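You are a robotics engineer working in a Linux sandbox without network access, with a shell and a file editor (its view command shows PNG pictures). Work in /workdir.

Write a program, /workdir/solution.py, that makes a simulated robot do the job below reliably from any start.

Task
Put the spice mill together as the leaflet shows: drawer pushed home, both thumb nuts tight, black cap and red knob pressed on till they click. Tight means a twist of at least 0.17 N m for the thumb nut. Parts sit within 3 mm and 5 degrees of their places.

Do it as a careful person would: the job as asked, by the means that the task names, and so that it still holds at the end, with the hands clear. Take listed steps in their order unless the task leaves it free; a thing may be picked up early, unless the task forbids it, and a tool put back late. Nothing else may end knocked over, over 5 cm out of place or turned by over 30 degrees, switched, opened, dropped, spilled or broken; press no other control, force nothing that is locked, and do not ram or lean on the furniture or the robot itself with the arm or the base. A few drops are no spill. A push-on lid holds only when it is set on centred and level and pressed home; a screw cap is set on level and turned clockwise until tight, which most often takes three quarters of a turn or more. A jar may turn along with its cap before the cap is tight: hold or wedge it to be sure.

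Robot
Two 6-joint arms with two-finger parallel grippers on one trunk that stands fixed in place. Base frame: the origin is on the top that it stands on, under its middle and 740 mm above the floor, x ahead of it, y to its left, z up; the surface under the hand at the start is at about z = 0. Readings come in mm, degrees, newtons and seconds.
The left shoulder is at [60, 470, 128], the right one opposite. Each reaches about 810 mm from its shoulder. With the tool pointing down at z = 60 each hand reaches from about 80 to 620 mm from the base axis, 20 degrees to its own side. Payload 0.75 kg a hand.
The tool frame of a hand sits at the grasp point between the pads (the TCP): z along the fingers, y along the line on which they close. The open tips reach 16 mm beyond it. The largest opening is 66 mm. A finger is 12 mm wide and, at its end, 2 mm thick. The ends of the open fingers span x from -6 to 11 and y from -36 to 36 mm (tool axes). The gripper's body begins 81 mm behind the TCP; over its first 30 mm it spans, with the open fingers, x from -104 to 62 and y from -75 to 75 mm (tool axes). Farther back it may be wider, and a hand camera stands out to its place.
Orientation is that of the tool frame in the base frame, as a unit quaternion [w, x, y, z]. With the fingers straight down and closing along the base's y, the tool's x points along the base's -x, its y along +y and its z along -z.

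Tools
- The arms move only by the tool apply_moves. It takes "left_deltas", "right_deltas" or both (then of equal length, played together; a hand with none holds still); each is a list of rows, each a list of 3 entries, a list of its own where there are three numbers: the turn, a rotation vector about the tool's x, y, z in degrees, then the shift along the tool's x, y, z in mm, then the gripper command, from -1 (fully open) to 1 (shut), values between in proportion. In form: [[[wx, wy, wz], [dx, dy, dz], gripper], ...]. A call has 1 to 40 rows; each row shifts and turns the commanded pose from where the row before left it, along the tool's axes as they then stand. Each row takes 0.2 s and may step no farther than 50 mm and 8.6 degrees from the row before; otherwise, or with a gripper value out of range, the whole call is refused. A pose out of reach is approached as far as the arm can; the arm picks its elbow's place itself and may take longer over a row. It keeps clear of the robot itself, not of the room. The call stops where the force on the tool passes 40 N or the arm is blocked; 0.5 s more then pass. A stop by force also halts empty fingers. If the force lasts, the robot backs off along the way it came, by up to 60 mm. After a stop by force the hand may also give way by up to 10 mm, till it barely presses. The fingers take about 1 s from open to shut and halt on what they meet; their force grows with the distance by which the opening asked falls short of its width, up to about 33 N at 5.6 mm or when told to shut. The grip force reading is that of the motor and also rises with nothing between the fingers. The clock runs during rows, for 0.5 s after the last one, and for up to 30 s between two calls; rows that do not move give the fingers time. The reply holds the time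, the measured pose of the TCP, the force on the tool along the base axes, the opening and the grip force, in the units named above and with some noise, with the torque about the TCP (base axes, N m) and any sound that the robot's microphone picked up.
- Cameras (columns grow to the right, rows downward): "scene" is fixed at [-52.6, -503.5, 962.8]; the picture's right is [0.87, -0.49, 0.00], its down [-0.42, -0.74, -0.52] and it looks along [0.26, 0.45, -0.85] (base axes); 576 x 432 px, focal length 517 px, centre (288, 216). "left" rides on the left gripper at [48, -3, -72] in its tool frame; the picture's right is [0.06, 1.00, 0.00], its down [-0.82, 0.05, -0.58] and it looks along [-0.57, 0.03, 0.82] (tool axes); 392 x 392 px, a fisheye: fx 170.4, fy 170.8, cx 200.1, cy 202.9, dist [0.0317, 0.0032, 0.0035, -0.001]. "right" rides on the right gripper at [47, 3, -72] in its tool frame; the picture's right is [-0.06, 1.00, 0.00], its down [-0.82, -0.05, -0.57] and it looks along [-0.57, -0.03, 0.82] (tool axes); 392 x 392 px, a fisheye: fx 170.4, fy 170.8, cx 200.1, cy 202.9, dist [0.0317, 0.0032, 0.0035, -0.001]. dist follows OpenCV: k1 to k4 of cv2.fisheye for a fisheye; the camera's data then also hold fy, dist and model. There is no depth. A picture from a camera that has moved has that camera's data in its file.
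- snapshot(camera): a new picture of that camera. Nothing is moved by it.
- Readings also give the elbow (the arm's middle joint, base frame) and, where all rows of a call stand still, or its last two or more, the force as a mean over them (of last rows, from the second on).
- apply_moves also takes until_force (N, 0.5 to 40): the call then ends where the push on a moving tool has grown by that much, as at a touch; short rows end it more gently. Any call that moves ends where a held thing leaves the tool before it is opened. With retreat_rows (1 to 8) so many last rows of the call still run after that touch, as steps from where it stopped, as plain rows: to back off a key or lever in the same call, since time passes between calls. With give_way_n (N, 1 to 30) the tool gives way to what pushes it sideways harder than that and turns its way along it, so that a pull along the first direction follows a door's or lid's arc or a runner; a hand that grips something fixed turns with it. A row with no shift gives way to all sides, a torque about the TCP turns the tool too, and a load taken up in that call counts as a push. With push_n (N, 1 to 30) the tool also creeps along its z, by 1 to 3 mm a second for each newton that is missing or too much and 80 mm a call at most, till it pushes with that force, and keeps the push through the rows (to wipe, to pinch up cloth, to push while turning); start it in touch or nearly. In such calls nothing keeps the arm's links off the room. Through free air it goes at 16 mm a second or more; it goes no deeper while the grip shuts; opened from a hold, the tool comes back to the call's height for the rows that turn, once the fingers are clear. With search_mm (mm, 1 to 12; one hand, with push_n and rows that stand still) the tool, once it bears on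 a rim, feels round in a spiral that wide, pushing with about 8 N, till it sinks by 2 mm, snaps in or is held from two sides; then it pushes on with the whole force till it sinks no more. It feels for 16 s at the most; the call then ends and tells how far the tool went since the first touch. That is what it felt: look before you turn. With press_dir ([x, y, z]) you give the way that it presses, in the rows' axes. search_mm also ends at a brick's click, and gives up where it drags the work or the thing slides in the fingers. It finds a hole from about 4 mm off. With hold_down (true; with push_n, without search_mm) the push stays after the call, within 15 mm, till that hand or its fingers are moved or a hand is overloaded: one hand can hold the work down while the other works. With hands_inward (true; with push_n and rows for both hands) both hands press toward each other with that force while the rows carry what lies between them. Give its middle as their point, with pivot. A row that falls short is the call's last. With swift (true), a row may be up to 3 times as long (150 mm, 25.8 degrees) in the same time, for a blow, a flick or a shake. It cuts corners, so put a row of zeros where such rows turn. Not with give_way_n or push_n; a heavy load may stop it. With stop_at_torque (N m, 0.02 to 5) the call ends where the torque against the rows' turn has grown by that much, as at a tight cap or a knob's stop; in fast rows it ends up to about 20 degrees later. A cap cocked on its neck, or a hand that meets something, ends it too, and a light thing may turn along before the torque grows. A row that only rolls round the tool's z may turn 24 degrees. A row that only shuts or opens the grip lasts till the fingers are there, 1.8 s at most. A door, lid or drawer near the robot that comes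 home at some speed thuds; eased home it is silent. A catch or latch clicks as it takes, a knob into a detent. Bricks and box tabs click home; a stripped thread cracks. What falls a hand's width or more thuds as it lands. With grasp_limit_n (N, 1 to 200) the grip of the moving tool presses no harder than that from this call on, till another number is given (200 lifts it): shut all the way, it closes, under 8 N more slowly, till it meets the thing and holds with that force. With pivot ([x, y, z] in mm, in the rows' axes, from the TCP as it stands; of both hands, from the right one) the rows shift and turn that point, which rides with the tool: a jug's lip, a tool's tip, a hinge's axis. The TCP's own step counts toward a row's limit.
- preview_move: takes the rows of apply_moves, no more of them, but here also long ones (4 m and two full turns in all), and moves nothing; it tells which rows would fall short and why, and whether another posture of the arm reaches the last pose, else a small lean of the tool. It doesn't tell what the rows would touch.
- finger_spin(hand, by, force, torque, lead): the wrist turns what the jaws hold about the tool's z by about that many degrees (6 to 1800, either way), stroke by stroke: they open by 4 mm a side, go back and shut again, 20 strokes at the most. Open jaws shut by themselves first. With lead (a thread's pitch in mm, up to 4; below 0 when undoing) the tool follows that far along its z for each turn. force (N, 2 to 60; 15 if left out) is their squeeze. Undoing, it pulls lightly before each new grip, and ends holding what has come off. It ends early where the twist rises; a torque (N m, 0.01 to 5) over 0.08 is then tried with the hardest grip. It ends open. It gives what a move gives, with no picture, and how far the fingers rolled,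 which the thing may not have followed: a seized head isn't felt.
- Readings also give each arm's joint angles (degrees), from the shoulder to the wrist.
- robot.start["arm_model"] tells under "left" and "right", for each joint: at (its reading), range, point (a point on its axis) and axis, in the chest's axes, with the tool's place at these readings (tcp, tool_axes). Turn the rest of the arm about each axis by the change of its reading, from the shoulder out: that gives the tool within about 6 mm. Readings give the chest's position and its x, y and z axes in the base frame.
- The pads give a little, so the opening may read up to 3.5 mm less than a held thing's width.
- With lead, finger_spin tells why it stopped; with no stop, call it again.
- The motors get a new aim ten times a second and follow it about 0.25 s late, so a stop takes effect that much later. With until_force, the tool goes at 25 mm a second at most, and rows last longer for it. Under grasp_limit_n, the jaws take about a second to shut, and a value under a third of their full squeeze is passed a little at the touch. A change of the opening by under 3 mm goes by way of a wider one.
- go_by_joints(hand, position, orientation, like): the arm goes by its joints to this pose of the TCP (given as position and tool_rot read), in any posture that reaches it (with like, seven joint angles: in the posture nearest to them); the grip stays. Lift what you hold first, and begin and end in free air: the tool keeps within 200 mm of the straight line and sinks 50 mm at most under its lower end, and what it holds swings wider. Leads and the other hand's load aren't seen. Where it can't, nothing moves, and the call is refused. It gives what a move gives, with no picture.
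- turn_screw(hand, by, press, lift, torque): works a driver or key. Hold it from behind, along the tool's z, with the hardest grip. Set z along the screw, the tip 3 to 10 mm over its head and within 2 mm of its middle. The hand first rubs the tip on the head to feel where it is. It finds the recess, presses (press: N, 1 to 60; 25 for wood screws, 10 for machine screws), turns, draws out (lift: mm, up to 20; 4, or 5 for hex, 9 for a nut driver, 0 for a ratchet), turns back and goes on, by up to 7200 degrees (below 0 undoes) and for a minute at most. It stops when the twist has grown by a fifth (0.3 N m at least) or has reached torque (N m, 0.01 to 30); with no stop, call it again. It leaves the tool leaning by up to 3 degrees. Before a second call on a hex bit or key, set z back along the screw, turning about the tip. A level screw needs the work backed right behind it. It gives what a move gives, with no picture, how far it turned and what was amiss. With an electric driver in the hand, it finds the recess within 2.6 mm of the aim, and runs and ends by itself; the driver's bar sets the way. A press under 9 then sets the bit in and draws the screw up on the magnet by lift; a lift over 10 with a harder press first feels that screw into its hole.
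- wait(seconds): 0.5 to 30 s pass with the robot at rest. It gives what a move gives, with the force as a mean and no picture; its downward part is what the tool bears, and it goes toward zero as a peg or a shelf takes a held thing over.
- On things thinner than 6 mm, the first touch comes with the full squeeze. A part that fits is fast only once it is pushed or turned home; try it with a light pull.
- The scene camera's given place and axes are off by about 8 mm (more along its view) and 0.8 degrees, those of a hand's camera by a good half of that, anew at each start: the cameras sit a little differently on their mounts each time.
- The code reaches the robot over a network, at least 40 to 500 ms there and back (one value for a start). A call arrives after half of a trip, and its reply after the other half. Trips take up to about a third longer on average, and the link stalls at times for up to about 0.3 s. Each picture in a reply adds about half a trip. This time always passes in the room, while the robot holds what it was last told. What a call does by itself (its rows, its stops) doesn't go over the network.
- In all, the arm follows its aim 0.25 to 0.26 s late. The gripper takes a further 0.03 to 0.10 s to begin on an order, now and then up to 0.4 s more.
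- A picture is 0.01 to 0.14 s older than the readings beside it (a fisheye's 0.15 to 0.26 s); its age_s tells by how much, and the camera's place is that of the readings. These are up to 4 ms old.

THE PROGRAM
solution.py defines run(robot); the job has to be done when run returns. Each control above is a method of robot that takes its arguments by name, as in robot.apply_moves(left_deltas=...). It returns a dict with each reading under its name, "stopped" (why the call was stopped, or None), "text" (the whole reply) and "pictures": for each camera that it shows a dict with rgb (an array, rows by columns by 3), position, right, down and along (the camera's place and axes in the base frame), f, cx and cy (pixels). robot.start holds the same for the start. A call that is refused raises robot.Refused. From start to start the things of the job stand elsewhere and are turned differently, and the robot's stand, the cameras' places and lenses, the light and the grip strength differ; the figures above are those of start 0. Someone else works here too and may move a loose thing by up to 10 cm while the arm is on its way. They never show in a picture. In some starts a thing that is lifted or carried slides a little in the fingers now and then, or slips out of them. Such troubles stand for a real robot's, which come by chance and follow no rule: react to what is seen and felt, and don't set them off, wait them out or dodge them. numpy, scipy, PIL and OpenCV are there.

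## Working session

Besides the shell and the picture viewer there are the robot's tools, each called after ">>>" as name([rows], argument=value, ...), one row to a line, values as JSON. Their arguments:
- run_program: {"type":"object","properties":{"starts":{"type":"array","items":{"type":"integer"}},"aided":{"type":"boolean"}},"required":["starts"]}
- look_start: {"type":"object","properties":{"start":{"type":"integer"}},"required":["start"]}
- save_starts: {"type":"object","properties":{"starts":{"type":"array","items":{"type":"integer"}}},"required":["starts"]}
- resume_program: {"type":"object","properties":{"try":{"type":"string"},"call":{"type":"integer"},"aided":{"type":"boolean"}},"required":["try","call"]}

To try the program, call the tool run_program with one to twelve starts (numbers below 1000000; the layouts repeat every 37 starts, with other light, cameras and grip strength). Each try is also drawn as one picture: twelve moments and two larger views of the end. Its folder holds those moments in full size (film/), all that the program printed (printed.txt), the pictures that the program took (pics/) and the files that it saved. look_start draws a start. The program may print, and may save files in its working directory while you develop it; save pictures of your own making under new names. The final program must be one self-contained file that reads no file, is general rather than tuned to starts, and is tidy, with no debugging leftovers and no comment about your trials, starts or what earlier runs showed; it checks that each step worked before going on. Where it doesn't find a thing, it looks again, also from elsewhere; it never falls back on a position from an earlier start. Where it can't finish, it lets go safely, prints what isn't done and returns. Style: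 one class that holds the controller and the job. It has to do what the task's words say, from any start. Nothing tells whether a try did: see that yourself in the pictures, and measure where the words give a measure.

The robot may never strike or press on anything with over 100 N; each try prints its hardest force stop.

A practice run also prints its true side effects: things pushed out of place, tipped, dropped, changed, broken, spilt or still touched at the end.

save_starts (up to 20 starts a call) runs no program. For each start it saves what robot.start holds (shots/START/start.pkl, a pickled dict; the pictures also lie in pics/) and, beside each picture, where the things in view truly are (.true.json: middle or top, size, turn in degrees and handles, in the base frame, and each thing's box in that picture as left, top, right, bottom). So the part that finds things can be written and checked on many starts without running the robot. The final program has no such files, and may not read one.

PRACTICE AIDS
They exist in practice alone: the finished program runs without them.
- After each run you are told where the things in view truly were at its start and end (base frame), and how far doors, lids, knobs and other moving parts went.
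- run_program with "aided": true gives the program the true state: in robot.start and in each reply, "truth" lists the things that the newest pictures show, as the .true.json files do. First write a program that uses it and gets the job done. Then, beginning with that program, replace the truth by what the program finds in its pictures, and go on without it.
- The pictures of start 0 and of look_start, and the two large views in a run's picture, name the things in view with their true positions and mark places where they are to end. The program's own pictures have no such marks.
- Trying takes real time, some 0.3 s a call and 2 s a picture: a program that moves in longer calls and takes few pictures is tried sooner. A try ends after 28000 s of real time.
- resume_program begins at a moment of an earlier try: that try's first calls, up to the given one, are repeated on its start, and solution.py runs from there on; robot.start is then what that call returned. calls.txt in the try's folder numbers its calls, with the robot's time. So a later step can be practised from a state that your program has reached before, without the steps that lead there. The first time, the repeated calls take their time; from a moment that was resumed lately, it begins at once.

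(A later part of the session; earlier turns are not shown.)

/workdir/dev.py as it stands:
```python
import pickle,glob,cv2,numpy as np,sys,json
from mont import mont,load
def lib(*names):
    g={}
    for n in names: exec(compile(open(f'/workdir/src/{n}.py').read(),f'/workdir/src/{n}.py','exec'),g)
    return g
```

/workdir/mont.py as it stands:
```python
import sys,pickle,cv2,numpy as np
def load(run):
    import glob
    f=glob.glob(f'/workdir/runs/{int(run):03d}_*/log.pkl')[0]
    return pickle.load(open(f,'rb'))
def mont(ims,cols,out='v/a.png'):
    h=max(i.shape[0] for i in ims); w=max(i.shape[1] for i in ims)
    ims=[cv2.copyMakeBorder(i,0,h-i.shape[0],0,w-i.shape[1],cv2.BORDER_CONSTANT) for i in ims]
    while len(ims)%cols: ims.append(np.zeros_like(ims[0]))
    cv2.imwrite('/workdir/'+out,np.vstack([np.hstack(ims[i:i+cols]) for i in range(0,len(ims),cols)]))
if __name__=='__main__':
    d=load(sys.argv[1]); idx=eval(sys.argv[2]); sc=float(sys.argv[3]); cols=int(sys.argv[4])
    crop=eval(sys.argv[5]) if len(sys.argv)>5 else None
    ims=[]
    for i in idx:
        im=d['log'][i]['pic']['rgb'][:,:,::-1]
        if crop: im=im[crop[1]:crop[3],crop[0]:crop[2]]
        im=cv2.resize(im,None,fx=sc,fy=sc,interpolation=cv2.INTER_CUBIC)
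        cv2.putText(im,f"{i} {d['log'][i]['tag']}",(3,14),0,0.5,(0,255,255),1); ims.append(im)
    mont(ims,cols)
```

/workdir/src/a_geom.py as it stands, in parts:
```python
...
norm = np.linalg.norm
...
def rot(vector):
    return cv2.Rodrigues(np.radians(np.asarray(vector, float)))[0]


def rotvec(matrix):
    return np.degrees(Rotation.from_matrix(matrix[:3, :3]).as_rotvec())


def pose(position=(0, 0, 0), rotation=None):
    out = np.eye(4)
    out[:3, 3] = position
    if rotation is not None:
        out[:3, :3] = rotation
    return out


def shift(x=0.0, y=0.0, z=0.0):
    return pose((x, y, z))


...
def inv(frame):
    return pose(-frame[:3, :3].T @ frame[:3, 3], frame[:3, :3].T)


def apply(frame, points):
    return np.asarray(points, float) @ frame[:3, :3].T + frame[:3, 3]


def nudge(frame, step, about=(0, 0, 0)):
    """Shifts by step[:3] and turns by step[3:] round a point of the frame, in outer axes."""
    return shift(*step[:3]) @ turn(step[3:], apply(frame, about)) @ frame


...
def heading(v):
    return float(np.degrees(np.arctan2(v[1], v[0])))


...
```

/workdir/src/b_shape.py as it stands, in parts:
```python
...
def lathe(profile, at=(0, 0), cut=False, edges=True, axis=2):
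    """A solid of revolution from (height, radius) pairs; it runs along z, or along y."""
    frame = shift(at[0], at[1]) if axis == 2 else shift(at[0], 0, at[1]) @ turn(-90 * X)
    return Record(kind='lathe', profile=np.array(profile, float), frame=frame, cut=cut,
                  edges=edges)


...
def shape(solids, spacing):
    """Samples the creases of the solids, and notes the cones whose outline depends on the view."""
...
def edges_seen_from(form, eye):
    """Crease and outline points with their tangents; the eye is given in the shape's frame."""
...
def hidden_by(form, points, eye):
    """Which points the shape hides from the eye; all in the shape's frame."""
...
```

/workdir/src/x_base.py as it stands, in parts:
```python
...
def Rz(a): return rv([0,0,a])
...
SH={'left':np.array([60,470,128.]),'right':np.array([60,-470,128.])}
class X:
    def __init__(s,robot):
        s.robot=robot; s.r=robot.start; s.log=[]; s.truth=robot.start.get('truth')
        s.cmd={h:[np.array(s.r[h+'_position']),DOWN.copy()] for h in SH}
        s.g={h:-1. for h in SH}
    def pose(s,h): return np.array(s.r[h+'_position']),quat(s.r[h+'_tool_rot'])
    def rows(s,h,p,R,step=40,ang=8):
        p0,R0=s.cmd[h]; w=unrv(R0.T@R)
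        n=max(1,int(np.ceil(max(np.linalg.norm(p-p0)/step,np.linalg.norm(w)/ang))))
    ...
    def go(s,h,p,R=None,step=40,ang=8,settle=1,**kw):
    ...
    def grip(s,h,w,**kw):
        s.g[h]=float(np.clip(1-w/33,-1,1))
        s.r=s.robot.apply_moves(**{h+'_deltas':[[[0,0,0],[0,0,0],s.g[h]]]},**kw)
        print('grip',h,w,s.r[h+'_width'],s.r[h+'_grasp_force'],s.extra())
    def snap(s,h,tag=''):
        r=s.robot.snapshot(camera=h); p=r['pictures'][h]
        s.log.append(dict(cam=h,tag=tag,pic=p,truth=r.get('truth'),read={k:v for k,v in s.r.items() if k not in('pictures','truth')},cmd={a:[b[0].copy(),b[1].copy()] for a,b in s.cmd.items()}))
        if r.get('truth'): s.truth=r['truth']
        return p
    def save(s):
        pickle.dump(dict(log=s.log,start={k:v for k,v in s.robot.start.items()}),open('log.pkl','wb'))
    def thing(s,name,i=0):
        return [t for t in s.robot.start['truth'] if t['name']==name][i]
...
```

View /workdir/v/a.png

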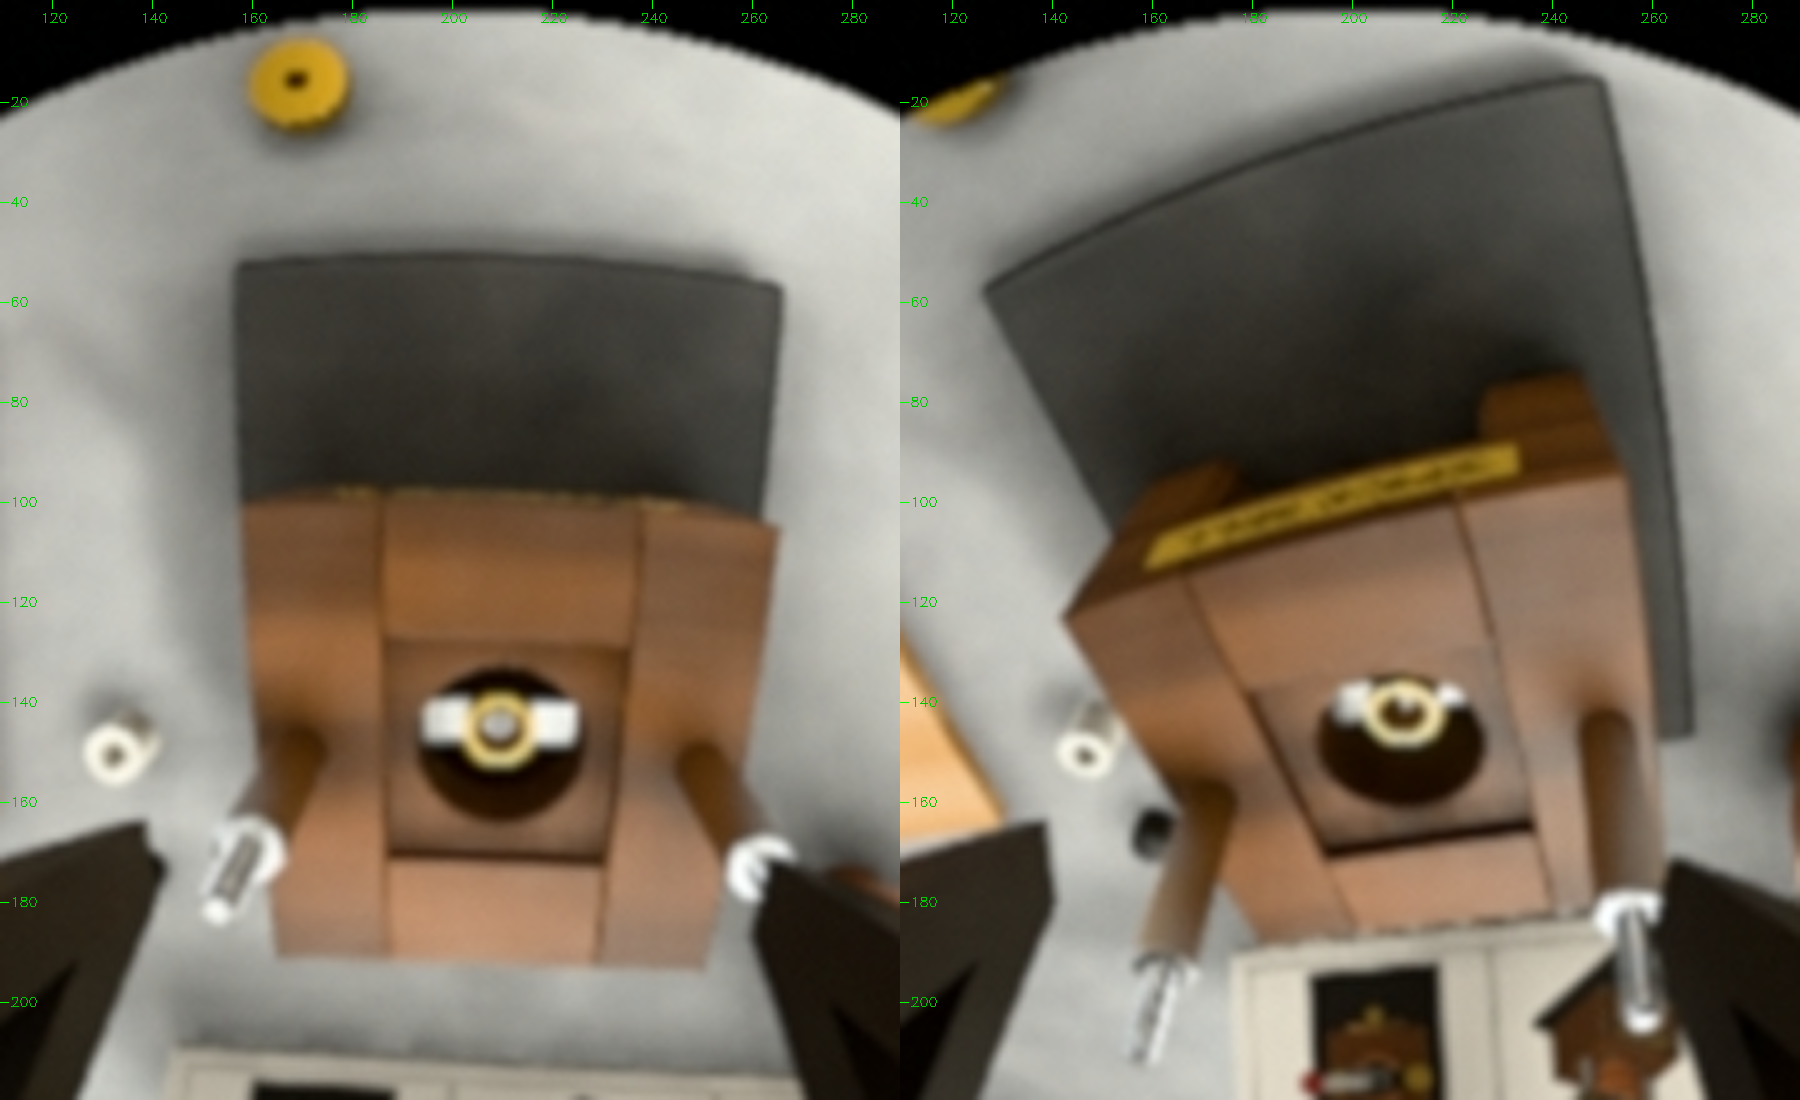

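```bash
cd /workdir; cat > src/c_arm.py <<'E'


# ---------------------------------------------------------------- arm kinematics

UPPER_ARM = np.array([59.55, 0.0, 300.0])
FOREARM = 300.0
WRIST_TO_TCP = 199.7
JOINT_LOW = np.array([-175.0, -104.0, 2.0, -175.0, -105.0, -175.0])
JOINT_HIGH = np.array([175.0, 70.0, 178.0, 175.0, 126.0, 175.0])
FLANGE_TO_TOOL = np.array([[0.0, 0.0, 1.0], [0.0, 1.0, 0.0], [-1.0, 0.0, 0.0]])


def arm_chain(shoulder, q):
    """The elbow, the wrist and the tool's pose; joints are counted as on the right arm."""
    upper = rot(Z * q[0]) @ rot(Y * q[1])
    fore = upper @ rot(Y * (q[2] - 90))
    tool = fore @ rot(X * q[3]) @ rot(Y * q[4]) @ rot(X * q[5]) @ FLANGE_TO_TOOL
    elbow = shoulder + upper @ UPPER_ARM
    wrist = elbow + FOREARM * fore[:, 0]
    return elbow, wrist, pose(wrist + WRIST_TO_TCP * tool[:, 2], tool)


def solve_arm(shoulder, tool):
    """Joint angles with the elbow up and the wrist bent down; None when out of reach."""
    wrist = tool[:3, 3] - WRIST_TO_TCP * tool[:3, 2] - shoulder
    out, span, upper = np.hypot(wrist[0], wrist[1]), norm(wrist), norm(UPPER_ARM)
    if not 60 < span < upper + FOREARM:
        return None
    crook = np.degrees(np.arctan2(UPPER_ARM[0], UPPER_ARM[2]))
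    rise = np.arccos((upper ** 2 + span ** 2 - FOREARM ** 2) / (2 * upper * span))
    bend = np.arccos((span ** 2 - upper ** 2 - FOREARM ** 2) / (2 * upper * FOREARM))
    q0 = heading(wrist)
    q1 = np.degrees(np.arctan2(out, wrist[2]) - rise) - crook
    q2 = np.degrees(bend) + crook
    m = (rot(Z * q0) @ rot(Y * (q1 + q2 - 90))).T @ tool[:3, :3] @ FLANGE_TO_TOOL.T
    hand = np.degrees([np.arctan2(m[1, 0], -m[2, 0]), np.arccos(np.clip(m[0, 0], -1, 1)),
                       np.arctan2(m[0, 1], m[0, 2])])
    return np.array([q0, q1, q2, *hand])
E
cat > src/d_vis.py <<'E'


# ---------------------------------------------------------------- pictures

def lens_of(picture):
    k = np.asarray(picture.get('dist', np.zeros(4)), float)
    return Record(focal=np.array([picture['f'], picture.get('fy', picture['f'])]), k=k,
                  centre=np.array([picture['cx'], picture['cy']]),
                  fisheye=picture.get('model') == 'fisheye')


def bent(lens, theta):
    if not lens.fisheye:
        return np.tan(np.minimum(theta, 1.5))
    k, t = lens.k, theta * theta
    return theta * (1 + t * (k[0] + t * (k[1] + t * (k[2] + t * k[3]))))


def project(lens, points):
    """Pixels of points given in the camera's frame."""
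    r = np.hypot(points[..., 0], points[..., 1]) + 1e-9
    scale = bent(lens, np.minimum(np.arctan2(r, points[..., 2]), 1.7)) / r
    return points[..., :2] * scale[..., None] * lens.focal + lens.centre


def rays(lens, pixels):
    """Unit directions of pixels in the camera's frame."""
    flat = (np.asarray(pixels, float) - lens.centre) / lens.focal
    r = norm(flat, axis=-1, keepdims=True) + 1e-9
    table = np.linspace(0, 1.5, 600)
    theta = np.interp(r, bent(lens, table), table)
    return np.concatenate([flat / r * np.sin(theta), np.cos(theta)], -1)


def sample(image, pixels):
    """Bilinear values of an image at an array of pixels; zero outside."""
    flat = pixels.reshape(-1, 2).astype(np.float32)
    count = len(flat)
    flat = np.vstack([flat, np.zeros((-count % 512 or 512, 2), np.float32)])
    values = cv2.remap(image, flat.reshape(-1, 512, 2), None, cv2.INTER_LINEAR)
    values = values.reshape(len(flat), -1)[:count]
    return values.reshape(pixels.shape[:-1] + image.shape[2:])


def prepare(picture):
    """A view: a picture's colours and gradients, with its lens."""
    rgb = picture['rgb'].astype(np.float32) / 255
    lab = cv2.cvtColor(rgb, cv2.COLOR_RGB2Lab)
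    soft = cv2.GaussianBlur(lab, (0, 0), 0.6)
    gx = cv2.Scharr(soft, cv2.CV_32F, 1, 0) / 32
    gy = cv2.Scharr(soft, cv2.CV_32F, 0, 1) / 32
    tensor = np.dstack([(gx * gx - gy * gy).sum(2), 2 * (gx * gy).sum(2),
                        (gx * gx + gy * gy).sum(2)])
    lens = lens_of(picture)
    rows, columns = np.indices(lab.shape[:2])
    radius = np.hypot(columns - lens.centre[0], rows - lens.centre[1])
    free = (radius < 192 if lens.fisheye else radius >= 0).astype(np.float32)
    return Record(rgb=rgb, lab=lab, gx=gx, gy=gy, tensor=tensor, lens=lens, free=free, fields={})


def edge_field(view, blur):
    """Edge direction, as a doubled angle, weighted by how clear the edge is."""
    if blur not in view.fields:
        field = view.tensor[..., :2] / (view.tensor[..., 2:] + 4.0) * view.free[..., None]
        view.fields[blur] = cv2.GaussianBlur(field, (0, 0), blur) if blur else field
    return view.fields[blur]


def visible_edges(view, form, place, covers=()):
    """Edge points and tangents of a shape at a place in the camera's frame that show there."""
    eye = inv(place)[:3, 3]
    points, tangents = edges_seen_from(form, eye)
    keep = sample(view.free, project(view.lens, apply(place, points))) > 0.9
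    points, tangents = points[keep], tangents[keep]
    keep = ~hidden_by(form, points, eye)
    for other, other_place in covers:
        back = inv(other_place)
        keep[keep] = ~hidden_by(other, apply(back @ place, points[keep]), back[:3, 3])
    return points[keep], tangents[keep]


def image_normals(lens, points, tangents):
    """Pixels and edge normals for points and tangents in the camera's frame, and how much
    of the tangent's length shows."""
    pixels = project(lens, points)
    along = project(lens, points + 0.1 * tangents) - pixels
    length = norm(along, axis=-1)
    shown = length * norm(points, axis=-1) / (0.1 * lens.focal[0])
    along = along / np.maximum(length, 1e-9)[..., None]
    return pixels, np.stack([along[..., 1], -along[..., 0]], -1), np.minimum(shown, 1)


def edge_support(view, pixels, normals, blur):
    """From -1 to 1: whether the picture has an edge there that runs the same way."""
    field = sample(edge_field(view, blur), pixels)
    nx, ny = normals[..., 0], normals[..., 1]
    return field[..., 0] * (nx * nx - ny * ny) + field[..., 1] * 2 * nx * ny


def edge_peaks(view, pixels, normals, reach):
    """Offsets and strengths of the edges that cross each normal within reach."""
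    offsets = np.arange(-np.ceil(reach), np.ceil(reach) + 0.1, 0.5)
    at = pixels[:, None] + offsets[:, None] * normals[:, None]
    gx, gy = sample(view.gx, at), sample(view.gy, at)
    nx, ny = normals[:, 0, None, None], normals[:, 1, None, None]
    across = ((gx * nx + gy * ny) ** 2).sum(2)
    along = ((gx * ny - gy * nx) ** 2).sum(2)
    size = np.sqrt(across)
    before, here, after = size[:, :-2], size[:, 1:-1], size[:, 2:]
    where = offsets[1:-1] + 0.25 * (after - before) / np.maximum(2 * here - before - after, 1e-6)
    clear = np.maximum(across - 3 * along, 0) / (across + 3.0) * (size / (size + 6.0)) ** 0.5
    peak = (here > before) & (here >= after)
    return np.where(peak, where, 0), clear[:, 1:-1] * peak * sample(view.free, at)[:, 1:-1]


def fit_edges(items, layout, sigma, reaches=(4, 3, 2, 1.5, 1.2), start=None):
    """Finds the numbers x for which the models' edges best lie on those in the pictures.

    items are (view, shape, covers); layout(x) gives each item's place in its camera's
    frame, covers are (shape, place) in the same frame, and sigma is the spread of x round zero.
    """
    sigma = np.asarray(sigma, float)
    x = np.zeros(len(sigma)) if start is None else np.array(start, float)
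    prior = np.diag(sigma ** -2.0)
    steps = np.diag(np.minimum(sigma, 1.0) * 0.02)
    edges, information, support, counts = None, prior, [], []
    for stage, reach in enumerate(reaches):
        places = layout(x)
        if stage % 2 == 0:
            edges = [visible_edges(view, form, place, covers)
                     for (view, form, covers), place in zip(items, places)]
        moved = [layout(x + step) for step in steps]
        slopes, wheres, strengths, counts = [], [], [], []
        for i, ((view, _, _), (points, tangents)) in enumerate(zip(items, edges)):
            inside = apply(places[i], points)
            pixels, normals, shown = image_normals(view.lens, inside,
                                                   tangents @ places[i][:3, :3].T)
            others = np.array([apply(m[i], points) for m in moved])
            slopes.append(((project(view.lens, others) - pixels) * normals).sum(2).T
                          / np.diag(steps))
            where, strength = edge_peaks(view, pixels, normals, 1.5 * reach + 1)
            wheres.append(where)
            strengths.append(strength * np.minimum(1, 1.5 * shown)[:, None])
            counts.append(len(points))
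        slope, where, strength = np.vstack(slopes), np.vstack(wheres), np.vstack(strengths)
        change = np.zeros(len(x))
        for width in reach * np.array([1.0, 0.8, 0.65, 0.5, 0.5]):
            miss = where - (slope @ change)[:, None]
            liking = strength * np.exp(-0.5 * (miss / width) ** 2)
            support = liking.max(1, initial=0)
            sharp = liking ** 3
            target = (sharp * where).sum(1) / (sharp.sum(1) + 1e-12)
            weight = support / max(0.6, width) ** 2
            information = (slope.T * weight) @ slope + prior
            change = np.linalg.solve(information, slope.T @ (weight * target) - prior @ x)
        x = x + change
    parts = np.split(support, np.cumsum(counts)[:-1])
    return Record(x=x, score=float(support.sum() / (len(support) + 5)), information=information,
                  scores=[float(p.sum() / (len(p) + 5)) for p in parts], counts=counts,
                  oddness=float(x @ prior @ x))
E
cat > src/x2.py <<'E'
def reach(h,p,R):
    q=solve_arm(SH[h],pose(p,R))
    return q is not None and q[2]>20 and q[4]<122 and q[1]<68 and q[2]<170 and abs(q[5])<170 and abs(q[3])<100 and q[4]>10
def run(robot):
    x=X_(robot)
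    L='left';Rr='right'
    def view(h,t,dist,yaw,pitch,tag,a=17,zmin=0):
        R=tool(yaw,pitch); a=np.radians(a)
        p=np.array(t,float)-R@(np.array([48,0,-72.])+dist*np.array([-np.sin(a),0,np.cos(a)]))
        if not reach(h,p,R) or p[2]<zmin: print('skip',tag,yaw,pitch,p); return
        x.go(h,p,R,settle=2); x.snap(h,tag)
    try:
        x.go(L,[140,120,130],tool(-20,0)) if 0 else None
        x.go(L,[200,200,240],tool(0,0))
        x.go(Rr,[330,-360,200],tool(0,0))
        x.go(Rr,[300,-420,70],tool(20,-10))
        for w in (66,50,33,20,10,0):
            x.grip(Rr,w); x.snap(Rr,'fing')
        x.grip(Rr,66)
        x.go(Rr,[330,-360,200],tool(0,0))
        x.go(L,[150,130,240],tool(-60,0)); x.go(L,[140,110,70],tool(-150,-10))
        for w in (66,50,33,20,10,0):
            x.grip(L,w); x.snap(L,'fing')
        x.grip(L,66)
        x.go(L,[150,130,240],tool(-60,0))
        m=[261,78,90]
        for yaw,pitch,d in ((-180,0,170),(-180,25,190),(-135,20,190),(-90,0,165),(-90,25,190),(-45,30,200),(0,25,190),(0,0,165),(45,15,190),(90,0,165),(90,15,190),(-60,-15,190),(-60,0,250)):
            view(L,m,d,yaw,pitch,'mill',zmin=168)
        x.go(L,[260,78,220],tool(-60,0))
        x.go(L,[261,78,110],tool(0,0),settle=2) ; x.snap(L,'millin')
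        x.go(L,[261,78,200],tool(0,0),settle=2)
        x.go(L,[380,100,200],tool(-180,0),settle=2)
        x.go(L,[360,87,70],tool(-176,10),settle=2); x.snap(L,'millfront')
        x.go(L,[360,87,220],tool(-176,0),settle=2)
        x.go(L,[350,120,220],tool(0,20),settle=2)
        lf=x.thing('spice mill leaflet'); a=lf['yaw']+90; c=np.array(lf['centre'])*[1,1,0]
        for dy,z in ((-150,50),(-50,50),(50,50),(150,50),(150,130),(50,130),(-50,130),(-150,130)):
            t=c+Rz(a)@np.array([-96+z*0.5,dy,z])
            view(L,t,135,a,27,'leaf',a=35)
    finally:
        x.save()
E
sed -i 's/^class X:/class X_:/' src/x_base.py
cat src/a_geom.py src/c_arm.py src/x_base.py src/x2.py > solution.py
python3 - <<'E'
import sys; sys.path.insert(0,'/workdir')
from dev import *
globals().update(lib('a_geom','c_arm'))
d=load(5)
for l in d['log'][::4]:
    h=l['cam'];s=1 if h=='right' else -1
    q=np.array(l['read'][h+'_joint angles'])[[0,1,3,4,5,6]]*[s,1,1,s,1,s]
    sh=np.array([60,-470*s,128.]); T=arm_chain(sh,q)[2]; r=l['read'][h+'_tool_rot']
    M=pose(l['read'][h+'_position'],Rotation.from_quat([*r[1:],r[0]]).as_matrix())
    print((T[:3,3]-M[:3,3]).round(1),rotvec(T@inv(M)).round(2),(solve_arm(sh,M)-q).round(2))
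E
```

```text
[-0.4 -0.4 -0.5] [ 0.07  0.01 -0.1 ] [ 0.1  -0.01 -0.08 -0.06  0.03  0.02]
[-0.3  0.2 -0.4] [0.1  0.06 0.03] [ 0.03 -0.02 -0.04 -0.05 -0.07  0.05]
[-0.4  0.  -0.5] [ 0.08 -0.03 -0.02] [ 0.07  0.   -0.09 -0.07  0.03  0.05]
[-0.3 -0.2  0.2] [ 0.03  0.03 -0.04] [ 0.04 -0.02  0.07  0.04 -0.09 -0.04]
[ 0.  -0.   0.3] [-0.01 -0.1  -0.12] [ 0.01  0.05 -0.02 -0.01  0.04 -0.13]
[ 0.   0.1 -0.1] [ 0.03  0.02 -0.06] [-0.01 -0.04  0.01 -0.03  0.01 -0.05]
[-0.2 -0.3 -0.2] [ 0.05  0.11 -0.01] [ 0.11 -0.03  0.03 -0.19 -0.11  0.23]
[-0.2 -0.2  0.5] [-0.02  0.01 -0.04] [ 0.04  0.03  0.07  0.03 -0.1  -0.02]
[-0.  -0.3 -0.3] [-0.07  0.06 -0.03] [ 0.03 -0.02 -0.02 -0.05 -0.04  0.03]
[-0.3 -0.2  0.5] [-0.03  0.06  0.01] [-0.01  0.05  0.01 -0.03 -0.12  0.  ]
```

>>> run_program(starts=[1], aided=true)

```text
start 1: the program ran to its end; ended at 99 s after 80 calls; force stops 0; side effects: none; picture: runs/006_start1/film.png
truly, at the start (base frame, mm): spice mill body middle [286.0, 80.0, 74.0], turned 94.0 degrees; mill drawer middle [138.0, 248.0, 26.0], turned -143.0 degrees; ring burr middle [297.0, 216.0, 13.0], turned -125.0 degrees; burr spindle middle [365.0, 300.0, 67.0], turned -90.0 degrees; copper hopper middle [404.0, 440.0, 40.0], turned -131.0 degrees; mill bridge middle [305.0, 413.0, 29.0], turned -90.0 degrees; spacer collar middle [324.0, -323.0, 19.0], turned 37.0 degrees; mill crank middle [407.0, -194.0, 11.0], turned 81.0 degrees; thumb nut middle [246.0, -276.0, 17.0], turned -117.0 degrees; thumb nut middle [431.0, -288.0, 7.0], turned -7.0 degrees; spindle cap middle [163.0, -231.0, 8.0], turned 120.0 degrees; crank knob middle [169.0, -151.0, 18.0], turned -22.0 degrees; mill crank board middle [292.0, -225.0, 5.0], turned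 -90.0 degrees; spice mill leaflet middle [541.0, 92.0, 133.0], turned -85.0 degrees; mill works board middle [290.0, 370.0, 12.0], turned -90.0 degrees
truly, at the end (base frame, mm): spice mill body middle [285.0, 81.0, 74.0], turned 95.0 degrees; mill drawer middle [138.0, 248.0, 26.0], turned -143.0 degrees; ring burr middle [297.0, 216.0, 13.0], turned -125.0 degrees; copper hopper middle [404.0, 440.0, 40.0], turned -131.0 degrees; mill bridge middle [305.0, 413.0, 29.0], turned -90.0 degrees; spacer collar middle [324.0, -323.0, 19.0], turned 37.0 degrees; mill crank middle [407.0, -194.0, 11.0], turned 81.0 degrees; thumb nut middle [246.0, -276.0, 17.0], turned -117.0 degrees; thumb nut middle [431.0, -288.0, 7.0], turned -7.0 degrees; spindle cap middle [163.0, -231.0, 8.0], turned 120.0 degrees; crank knob middle [169.0, -151.0, 18.0], turned -22.0 degrees; spice mill leaflet middle [541.0, 92.0, 133.0], turned -85.0 degrees; mill crank board middle [292.0, -225.0, 5.0], turned -90.0 degrees; mill works board middle [290.0, 370.0, 12.0], turned -90.0 degrees
2.8 194. ] err [-1.4  1.7  1.6] [ 0.7  0.3 -0.6] F [-3.2, 10.4, -4.3] q [73.0, 23.6, 0.0, 64.7, -13.3, 99.2, 116.0] 
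go left [261.   77.8 175.8] err [ 0.2 -0.5 -5.4] [ 1.6  0.6 -0.8] F [6.0, -10.7, 1.4] q [62.9, 17.8, 0.0, 77.0, -0.1, 86.9, 152.1] 
go left [261.   42.3 194. ] err [-1.6  2.   0.5] [ 0.4  0.5 -0.4] F [-5.6, 13.4, -6.1] q [67.3, 35.6, 0.0, 44.9, -6.1, 113.7, 154.9] 
go left [271.5  59.7 197.9] err [-1.6  0.5  1.5] [ 0.6  0.2 -0.1] F [-6.6, 11.7, -5.2] q [62.6, 34.4, 0.0, 46.1, 0.6, 115.2, 2.8] 
go left [248.5  99.7 257.1] err [-0.7 -1.2 -3.2] [ 1.3  0.8 -0.3] F [5.6, -10.1, 4.0] q [63.1, 13.0, 0.0, 68.1, 0.2, 100.4, 2.7] 
go left [260.  78. 220.] err [-1.6  0.9  6.5] [ 0.2  0.3 -0.3] F [1.1, 1.3, 2.3] q [63.0, 16.1, 0.0, 68.8, 0.2, 95.4, 2.7] 
go left [261.  78. 110.] err [ 9.5  5.3 20.1] [-0.9 -0.7 -0.5] F [0.3, 9.0, 19.4] q [61.5, 16.9, 0.0, 86.2, -0.1, 75.8, 60.9] 
{'stopped': None, 't': 71.0}
go left [261.  78. 200.] err [ -9.   -4.9 -19.7] [ 1.7  1.  -0.2] F [-2.5, 6.8, -3.9] q [64.1, 17.8, 0.0, 75.2, 0.2, 89.1, 63.8] 
{'stopped': None, 't': 72.7}
go left [380. 100. 200.] err [-1.4  0.9  2.3] [-0.2 -0.1  0.7] F [-7.5, 9.9, -4.1] q [49.2, 26.9, 0.0, 56.7, 0.0, 96.2, -130.2] 
go left [360.  87.  70.] err [ 0.8 -1.9  7.7] [-0.7 -0.4  0.2] F [0.8, -1.1, 3.9] q [48.7, 33.4, 0.0, 70.4, 8.1, 81.6, -128.7] 
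go left [360.  87. 220.] err [ -0.1  -1.9 -10. ] [0.9 0.9 0.5] F [0.6, -0.7, -4.4] q [52.0, 28.7, 0.0, 52.2, 0.1, 100.4, -123.5] 
go left [350. 120. 220.] err [-1.2  2.5  0.2] [-0.2  0.4  0.4] F [-2.9, 7.0, -4.0] q [57.4, 10.2, 0.0, 80.6, -16.7, 78.7, 59.6] 
skip leaf 5.0 27 [439.7676946  -67.42965474  71.01773522]
go left [431.1  32.2  71. ] err [-2.1  4.2  0.9] [0.2 0.7 0.5] F [-5.0, 9.2, 0.7] q [57.6, 38.7, 0.0, 65.7, -25.8, 65.7, 71.8] 
go left [422.3 131.8  71. ] err [-2.3  1.4 -6.8] [0.4 0.8 0.7] F [6.9, -8.5, -1.6] q [51.9, 23.4, 0.0, 93.6, -28.5, 52.1, 73.0] 
go left [413.6 231.4  71. ] err [-3.1  0.1 -6.8] [-0.   0.7  0.9] F [6.1, -5.7, -1.0] q [43.3, 10.5, 0.0, 113.8, -30.0, 41.9, 69.3] 
go left [453.5 234.9 151. ] err [ -4.4   0.4 -11. ] [0.1 1.1 0.6] F [0.2, 0.0, -5.2] q [38.9, 8.7, 0.0, 99.9, -22.3, 54.5, 54.7] 
go left [462.2 135.3 151. ] err [-2.   0.8  0.9] [-0.5  0.4  0.4] F [-6.2, 6.5, -1.9] q [47.6, 21.7, 0.0, 78.7, -23.1, 64.4, 60.4] 
go left [470.9  35.7 151. ] err [-1.1  0.9  1.8] [-0.4  0.1  0.6] F [-8.8, 12.0, -5.2] q [54.0, 42.2, 0.0, 43.7, -23.1, 80.3, 60.9] 
skip leaf 5.0 27 [479.61548252 -63.94342503 151.01773522]
```

```bash
cd /workdir; python3 - <<'E'
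import sys; sys.path.insert(0,'/workdir')
from dev import *
d=load(6)
print([(i,l['tag']) for i,l in enumerate(d['log'])])
globals().update(lib('a_geom','d_vis'))
ims=[]
for l in d['log']:
    if l['tag']!='leaf': continue
    p=l['pic']; lens=lens_of(p)
    u,v=np.meshgrid(np.linspace(.75,-.75,590),np.linspace(.35,-.85,470))
    px=project(lens,np.dstack([u,v,np.ones_like(u)])).astype(np.float32)
    ims.append(cv2.remap(p['rgb'][:,:,::-1],px,None,cv2.INTER_CUBIC))
mont(ims,3)
E
```

```text
[(0, 'fing'), (1, 'fing'), (2, 'fing'), (3, 'fing'), (4, 'fing'), (5, 'fing'), (6, 'fing'), (7, 'fing'), (8, 'fing'), (9, 'fing'), (10, 'fing'), (11, 'fing'), (12, 'mill'), (13, 'mill'), (14, 'mill'), (15, 'mill'), (16, 'mill'), (17, 'mill'), (18, 'mill'), (19, 'mill'), (20, 'mill'), (21, 'mill'), (22, 'mill'), (23, 'mill'), (24, 'mill'), (25, 'millin'), (26, 'millfront'), (27, 'leaf'), (28, 'leaf'), (29, 'leaf'), (30, 'leaf'), (31, 'leaf'), (32, 'leaf')]
```

View /workdir/v/a.png

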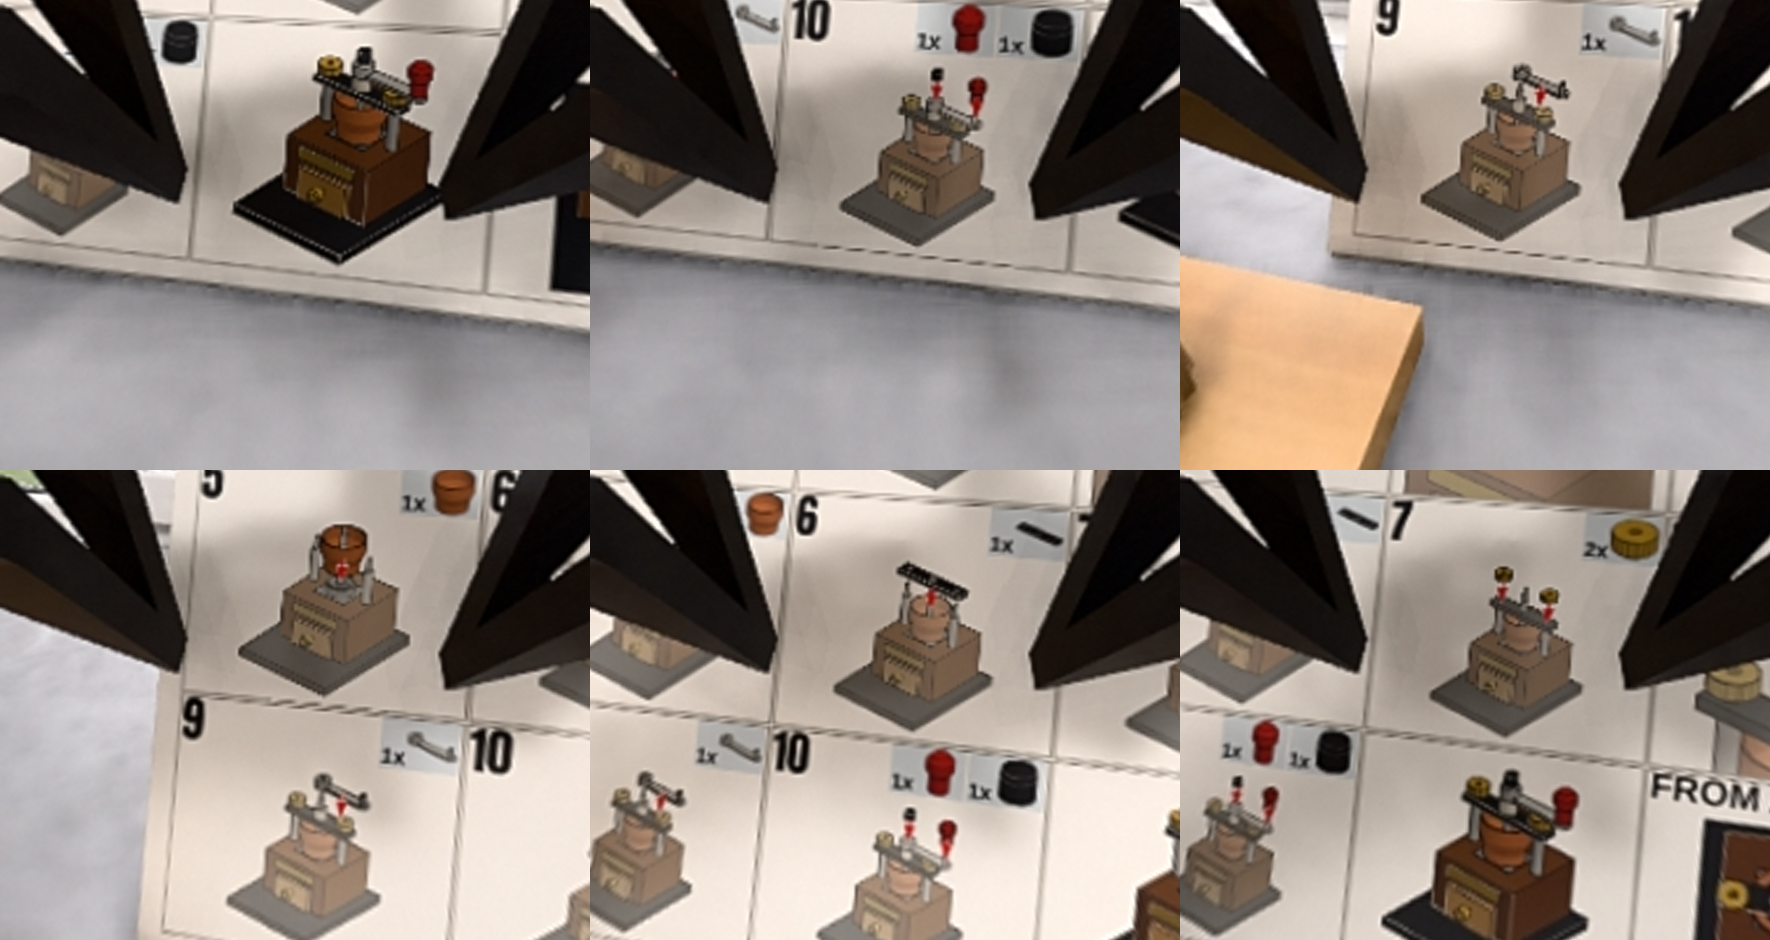

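```bash
cd /workdir; cat >> dev.py <<'E'
G=lib('a_geom','b_shape','c_arm','d_vis'); globals().update({k:v for k,v in G.items() if not k.startswith('__')})
def cam_of(p):
    R=np.array([p['right'],p['down'],p['along']]).T
    u,_,vt=np.linalg.svd(R); return pose(p['position'],u@vt)
def tool_of(read,h):
    r=read[h+'_tool_rot']; return pose(read[h+'_position'],Rotation.from_quat([*r[1:],r[0]]).as_matrix())
def q_of(read,h):
    s=1 if h=='right' else -1
    return np.array(read[h+'_joint angles'])[[0,1,3,4,5,6]]*[s,1,1,s,1,s]
def draw(view,shapes,sc=4,crop=None,pad=8,size=None):
    pts=[project(view.lens,apply(pl,visible_edges(view,f,pl,[(a,b) for a,b in shapes if a is not f])[0])) for f,pl in shapes]
    if crop is None:
        a=np.vstack(pts) if sum(map(len,pts)) else np.array([[0,0],[391,391.]]); lo=np.maximum(a.min(0)-pad,0).astype(int); hi=np.minimum(a.max(0)+pad,view.rgb.shape[1::-1]).astype(int); crop=(*lo,*hi)
    if size: sc=size/max(crop[2]-crop[0],crop[3]-crop[1])
    im=(view.rgb[crop[1]:crop[3],crop[0]:crop[2],::-1]*255).astype(np.uint8); im=cv2.resize(im,None,fx=sc,fy=sc,interpolation=cv2.INTER_CUBIC)
    for k,p in enumerate(pts):
        for u in (p-crop[:2]+0.5)*sc-0.5: cv2.circle(im,(int(u[0]*16),int(u[1]*16)),12,[(0,255,0),(255,255,0),(255,0,255),(0,255,255)][k%4],-1,cv2.LINE_AA,4)
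    return im
def coarse(view,form,place,sig,n=3000,blur=2.0,rounds=3,seed=0):
    rng=np.random.default_rng(seed); best=place
    for r in range(rounds):
        P,T=visible_edges(view,form,best); P,T=P[::2],T[::2]
        c=apply(best,form.middle)
        st=rng.normal(size=(n,6))*np.array(sig)*0.5**r; st[0]=0
        R=Rotation.from_rotvec(np.radians(st[:,3:])).as_matrix()
        Pc=np.einsum('nij,pj->npi',R,apply(best,P)-c)+c+st[:,None,:3]; Tc=np.einsum('nij,pj->npi',R,T@best[:3,:3].T)
        px,nn,_=image_normals(view.lens,Pc,Tc); s=edge_support(view,px,nn,blur*0.7**r).mean(1)
        best=nudge(best,st[s.argmax()],form.middle)
    return best
def refine(view,form,place,sig=(8,8,8,5,5,5),**k):
    f=fit_edges([(view,form,())],lambda x:[nudge(place,x,form.middle)],sig,**k)
    return nudge(place,f.x,form.middle),f
def ba(views,places,build,par,free,iters=4,reach=2,psig=2.0,sig=(3,3,3,2,2,2),verbose=True):
    """joint fit of shape parameters and one pose per view"""
    par=dict(par); par0=dict(par); n=len(views); m=len(free)
    for it in range(iters):
        form=build(par); alts=[build({**par,k:par[k]+1e-3}) for k in free]
        H=np.zeros((m+6*n,)*2); b=np.zeros(m+6*n); res=[]
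        for i,(v,pl) in enumerate(zip(views,places)):
            eye=inv(pl)[:3,3]; P,T=edges_seen_from(form,eye)
            keep=(sample(v.free,project(v.lens,apply(pl,P)))>.9)&~hidden_by(form,P,eye)
            px,nn,sh=image_normals(v.lens,apply(pl,P),T@pl[:3,:3].T)
            cols=[]
            for k,a in zip(free,alts):
                Q=edges_seen_from(a,eye)[0]
                if Q.shape!=P.shape:
                    from scipy.spatial import cKDTree
                    dd,j=cKDTree(Q).query(P); Q=np.where(dd[:,None]<.01,Q[j],P)
                cols.append(((project(v.lens,apply(pl,Q))-px)*nn).sum(1)/1e-3)
            for j in range(6):
                cols.append(((project(v.lens,apply(nudge(pl,np.eye(6)[j]*1e-3,form.middle),P))-px)*nn).sum(1)/1e-3)
            J=np.array(cols).T[keep]; wh,st=edge_peaks(v,px[keep],nn[keep],reach*1.5+1)
            lk=st*np.exp(-.5*(wh/(reach*.5))**2)*np.minimum(1,1.5*sh[keep])[:,None]; j=lk.argmax(1); r=wh[np.arange(len(j)),j]; w=lk.max(1)
            idx=np.r_[np.arange(m),m+6*i+np.arange(6)]
            H[np.ix_(idx,idx)]+=(J.T*w)@J; b[idx]+=J.T@(w*r); res.append(np.sqrt((w*r*r).sum()/(w.sum()+1e-9)))
        pr=np.r_[np.full(m,psig),np.tile(sig,n)]**-2.; b[:m]-=pr[:m]*[par[k]-par0[k] for k in free]
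        C=np.linalg.inv(H+np.diag(pr)); dx=C@b
        for k,d in zip(free,dx): par[k]+=d
        places=[nudge(pl,dx[m+6*i:m+6*i+6],form.middle) for i,pl in enumerate(places)]
    if verbose: print('rms %.2f'%np.mean(res),' '.join(f'{k}={par[k]:.2f}({np.sqrt(C[i,i])*.5:.2f})' for i,k in enumerate(free)))
    return par,places
def rough_fingers(view,w):
    g=cv2.GaussianBlur(view.lab[...,0],(0,0),1)
    cx=view.lens.centre[0]; m=np.zeros(g.shape,np.uint8)
    for s in(-1,1):
        t=cx+s*(w*.85-12)
        cv2.fillPoly(m,[np.array([(t,158),(t+s*25,152),(cx+s*200,185),(cx+s*200,392),(t+s*10,392)],np.int32)],1)
    view.free[m>0]=0; view.free[320:]=0
E
cat > m1.py <<'E'
from dev import *
d=load(6)
par=dict(px=70,pf=-115,pb=60,ph=10,bx=54,by=50,bh=80,rx=25,rz=75,hr=18,post=43,pr=6,pz=126,sr=3,sz=148,br=8,bi=4,bz=62,slot=31,sloth=48,lx=36,l0=56,l1=72)
def build(p):
    p=Record(**p)
    S=[box((-p.px,p.px),(p.pf,p.pb),(0,p.ph)),box((-p.bx,p.bx),(-p.by,p.by),(p.ph,p.bh)),
       box((-p.lx,p.lx),(-p.by-.05,-p.by),(p.l0,p.l1)),
       box((-p.rx,p.rx),(-p.rx,p.rx),(p.rz,p.bh),cut=True),rod(p.hr,p.sloth,p.rz,cut=True),box((-p.slot,p.slot),(-p.by,p.by-6),(p.ph,p.sloth),cut=True),
       lathe([(p.bz-8,p.br),(p.bz,p.br)]),rod(p.bi,p.bz-6,p.bz,cut=True)]
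    for s in(-1,1): S+=[rod(p.pr,p.bh,p.pz,at=(s*p.post,0)),rod(p.sr,p.pz,p.sz,at=(s*p.post,0))]
    return shape(S,4.03)
if __name__=='__main__':
    form=build(par); W=pose([286,80,0],rot(Z*94))@shift(0,27.5)
    views=[];pl=[]
    for l in d['log'][12:27]:
        v=prepare(l['pic']); rough_fingers(v,66); p=inv(cam_of(l['pic']))@W
        p=coarse(v,form,p,(8,8,8,2,2,2),blur=3); p,f=refine(v,form,p); print(round(f.score,2),end=' ')
        views.append(v);pl.append(p)
    free=[k for k in par if k not in('px','sz')]
    for r in (5,4,3,2,1.5): par,pl=ba(views,pl,build,par,free,reach=r,psig=4)
    form=build(par); pickle.dump((par,pl),open('m1.pkl','wb'))
    mont([draw(views[i],[(form,pl[i])],size=590) for i in (1,3,6,9,13,14)],3)
E
time python3 m1.py
```

```text
0.36 0.34 0.32 0.3 0.36 0.32 0.39 0.36 0.34 0.33 0.32 0.34 0.36 0.35 0.4 rms 0.69 pf=-115.44(0.09) pb=60.11(0.07) ph=11.17(0.14) bx=51.71(0.04) by=51.89(0.04) bh=79.64(0.11) rx=25.42(0.03) rz=75.55(0.12) hr=17.58(0.04) post=41.97(0.05) pr=5.81(0.02) pz=125.07(0.14) sr=2.55(0.03) br=7.90(0.05) bi=4.65(0.06) bz=63.35(0.16) slot=29.94(0.12) sloth=52.00(0.16) lx=35.80(0.15) l0=56.55(0.15) l1=71.78(0.15)
rms 0.60 pf=-115.43(0.09) pb=60.23(0.08) ph=11.42(0.14) bx=51.69(0.04) by=51.96(0.04) bh=79.84(0.11) rx=25.45(0.03) rz=75.75(0.12) hr=17.61(0.04) post=41.97(0.05) pr=5.84(0.02) pz=125.37(0.14) sr=2.64(0.03) br=8.03(0.05) bi=4.53(0.06) bz=63.41(0.16) slot=30.00(0.12) sloth=52.29(0.17) lx=35.69(0.15) l0=56.78(0.15) l1=71.95(0.15)
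rms 0.52 pf=-115.37(0.09) pb=60.20(0.08) ph=11.51(0.14) bx=51.69(0.04) by=51.99(0.04) bh=79.76(0.11) rx=25.41(0.03) rz=74.78(0.13) hr=17.69(0.04) post=41.97(0.05) pr=5.86(0.02) pz=125.70(0.15) sr=2.70(0.03) br=8.15(0.05) bi=4.38(0.06) bz=63.46(0.17) slot=29.90(0.13) sloth=52.35(0.17) lx=35.61(0.15) l0=56.73(0.16) l1=71.87(0.15)
rms 0.40 pf=-115.44(0.09) pb=59.99(0.08) ph=11.86(0.15) bx=51.79(0.04) by=52.10(0.05) bh=79.71(0.12) rx=25.29(0.03) rz=73.71(0.13) hr=17.86(0.04) post=42.08(0.05) pr=5.90(0.02) pz=126.11(0.16) sr=2.73(0.03) br=8.29(0.05) bi=4.33(0.06) bz=63.26(0.18) slot=29.71(0.14) sloth=52.22(0.18) lx=35.61(0.15) l0=56.74(0.16) l1=71.84(0.16)
rms 0.35 pf=-115.51(0.09) pb=60.10(0.08) ph=11.96(0.16) bx=51.94(0.04) by=52.25(0.05) bh=79.50(0.13) rx=25.31(0.03) rz=73.43(0.14) hr=17.91(0.04) post=42.22(0.05) pr=5.94(0.03) pz=126.11(0.17) sr=2.81(0.04) br=8.37(0.05) bi=4.30(0.06) bz=62.98(0.19) slot=29.52(0.16) sloth=51.97(0.19) lx=35.64(0.15) l0=56.67(0.17) l1=71.68(0.17)
real	0m18.607s
user	0m20.381s
sys	0m0.544s
```

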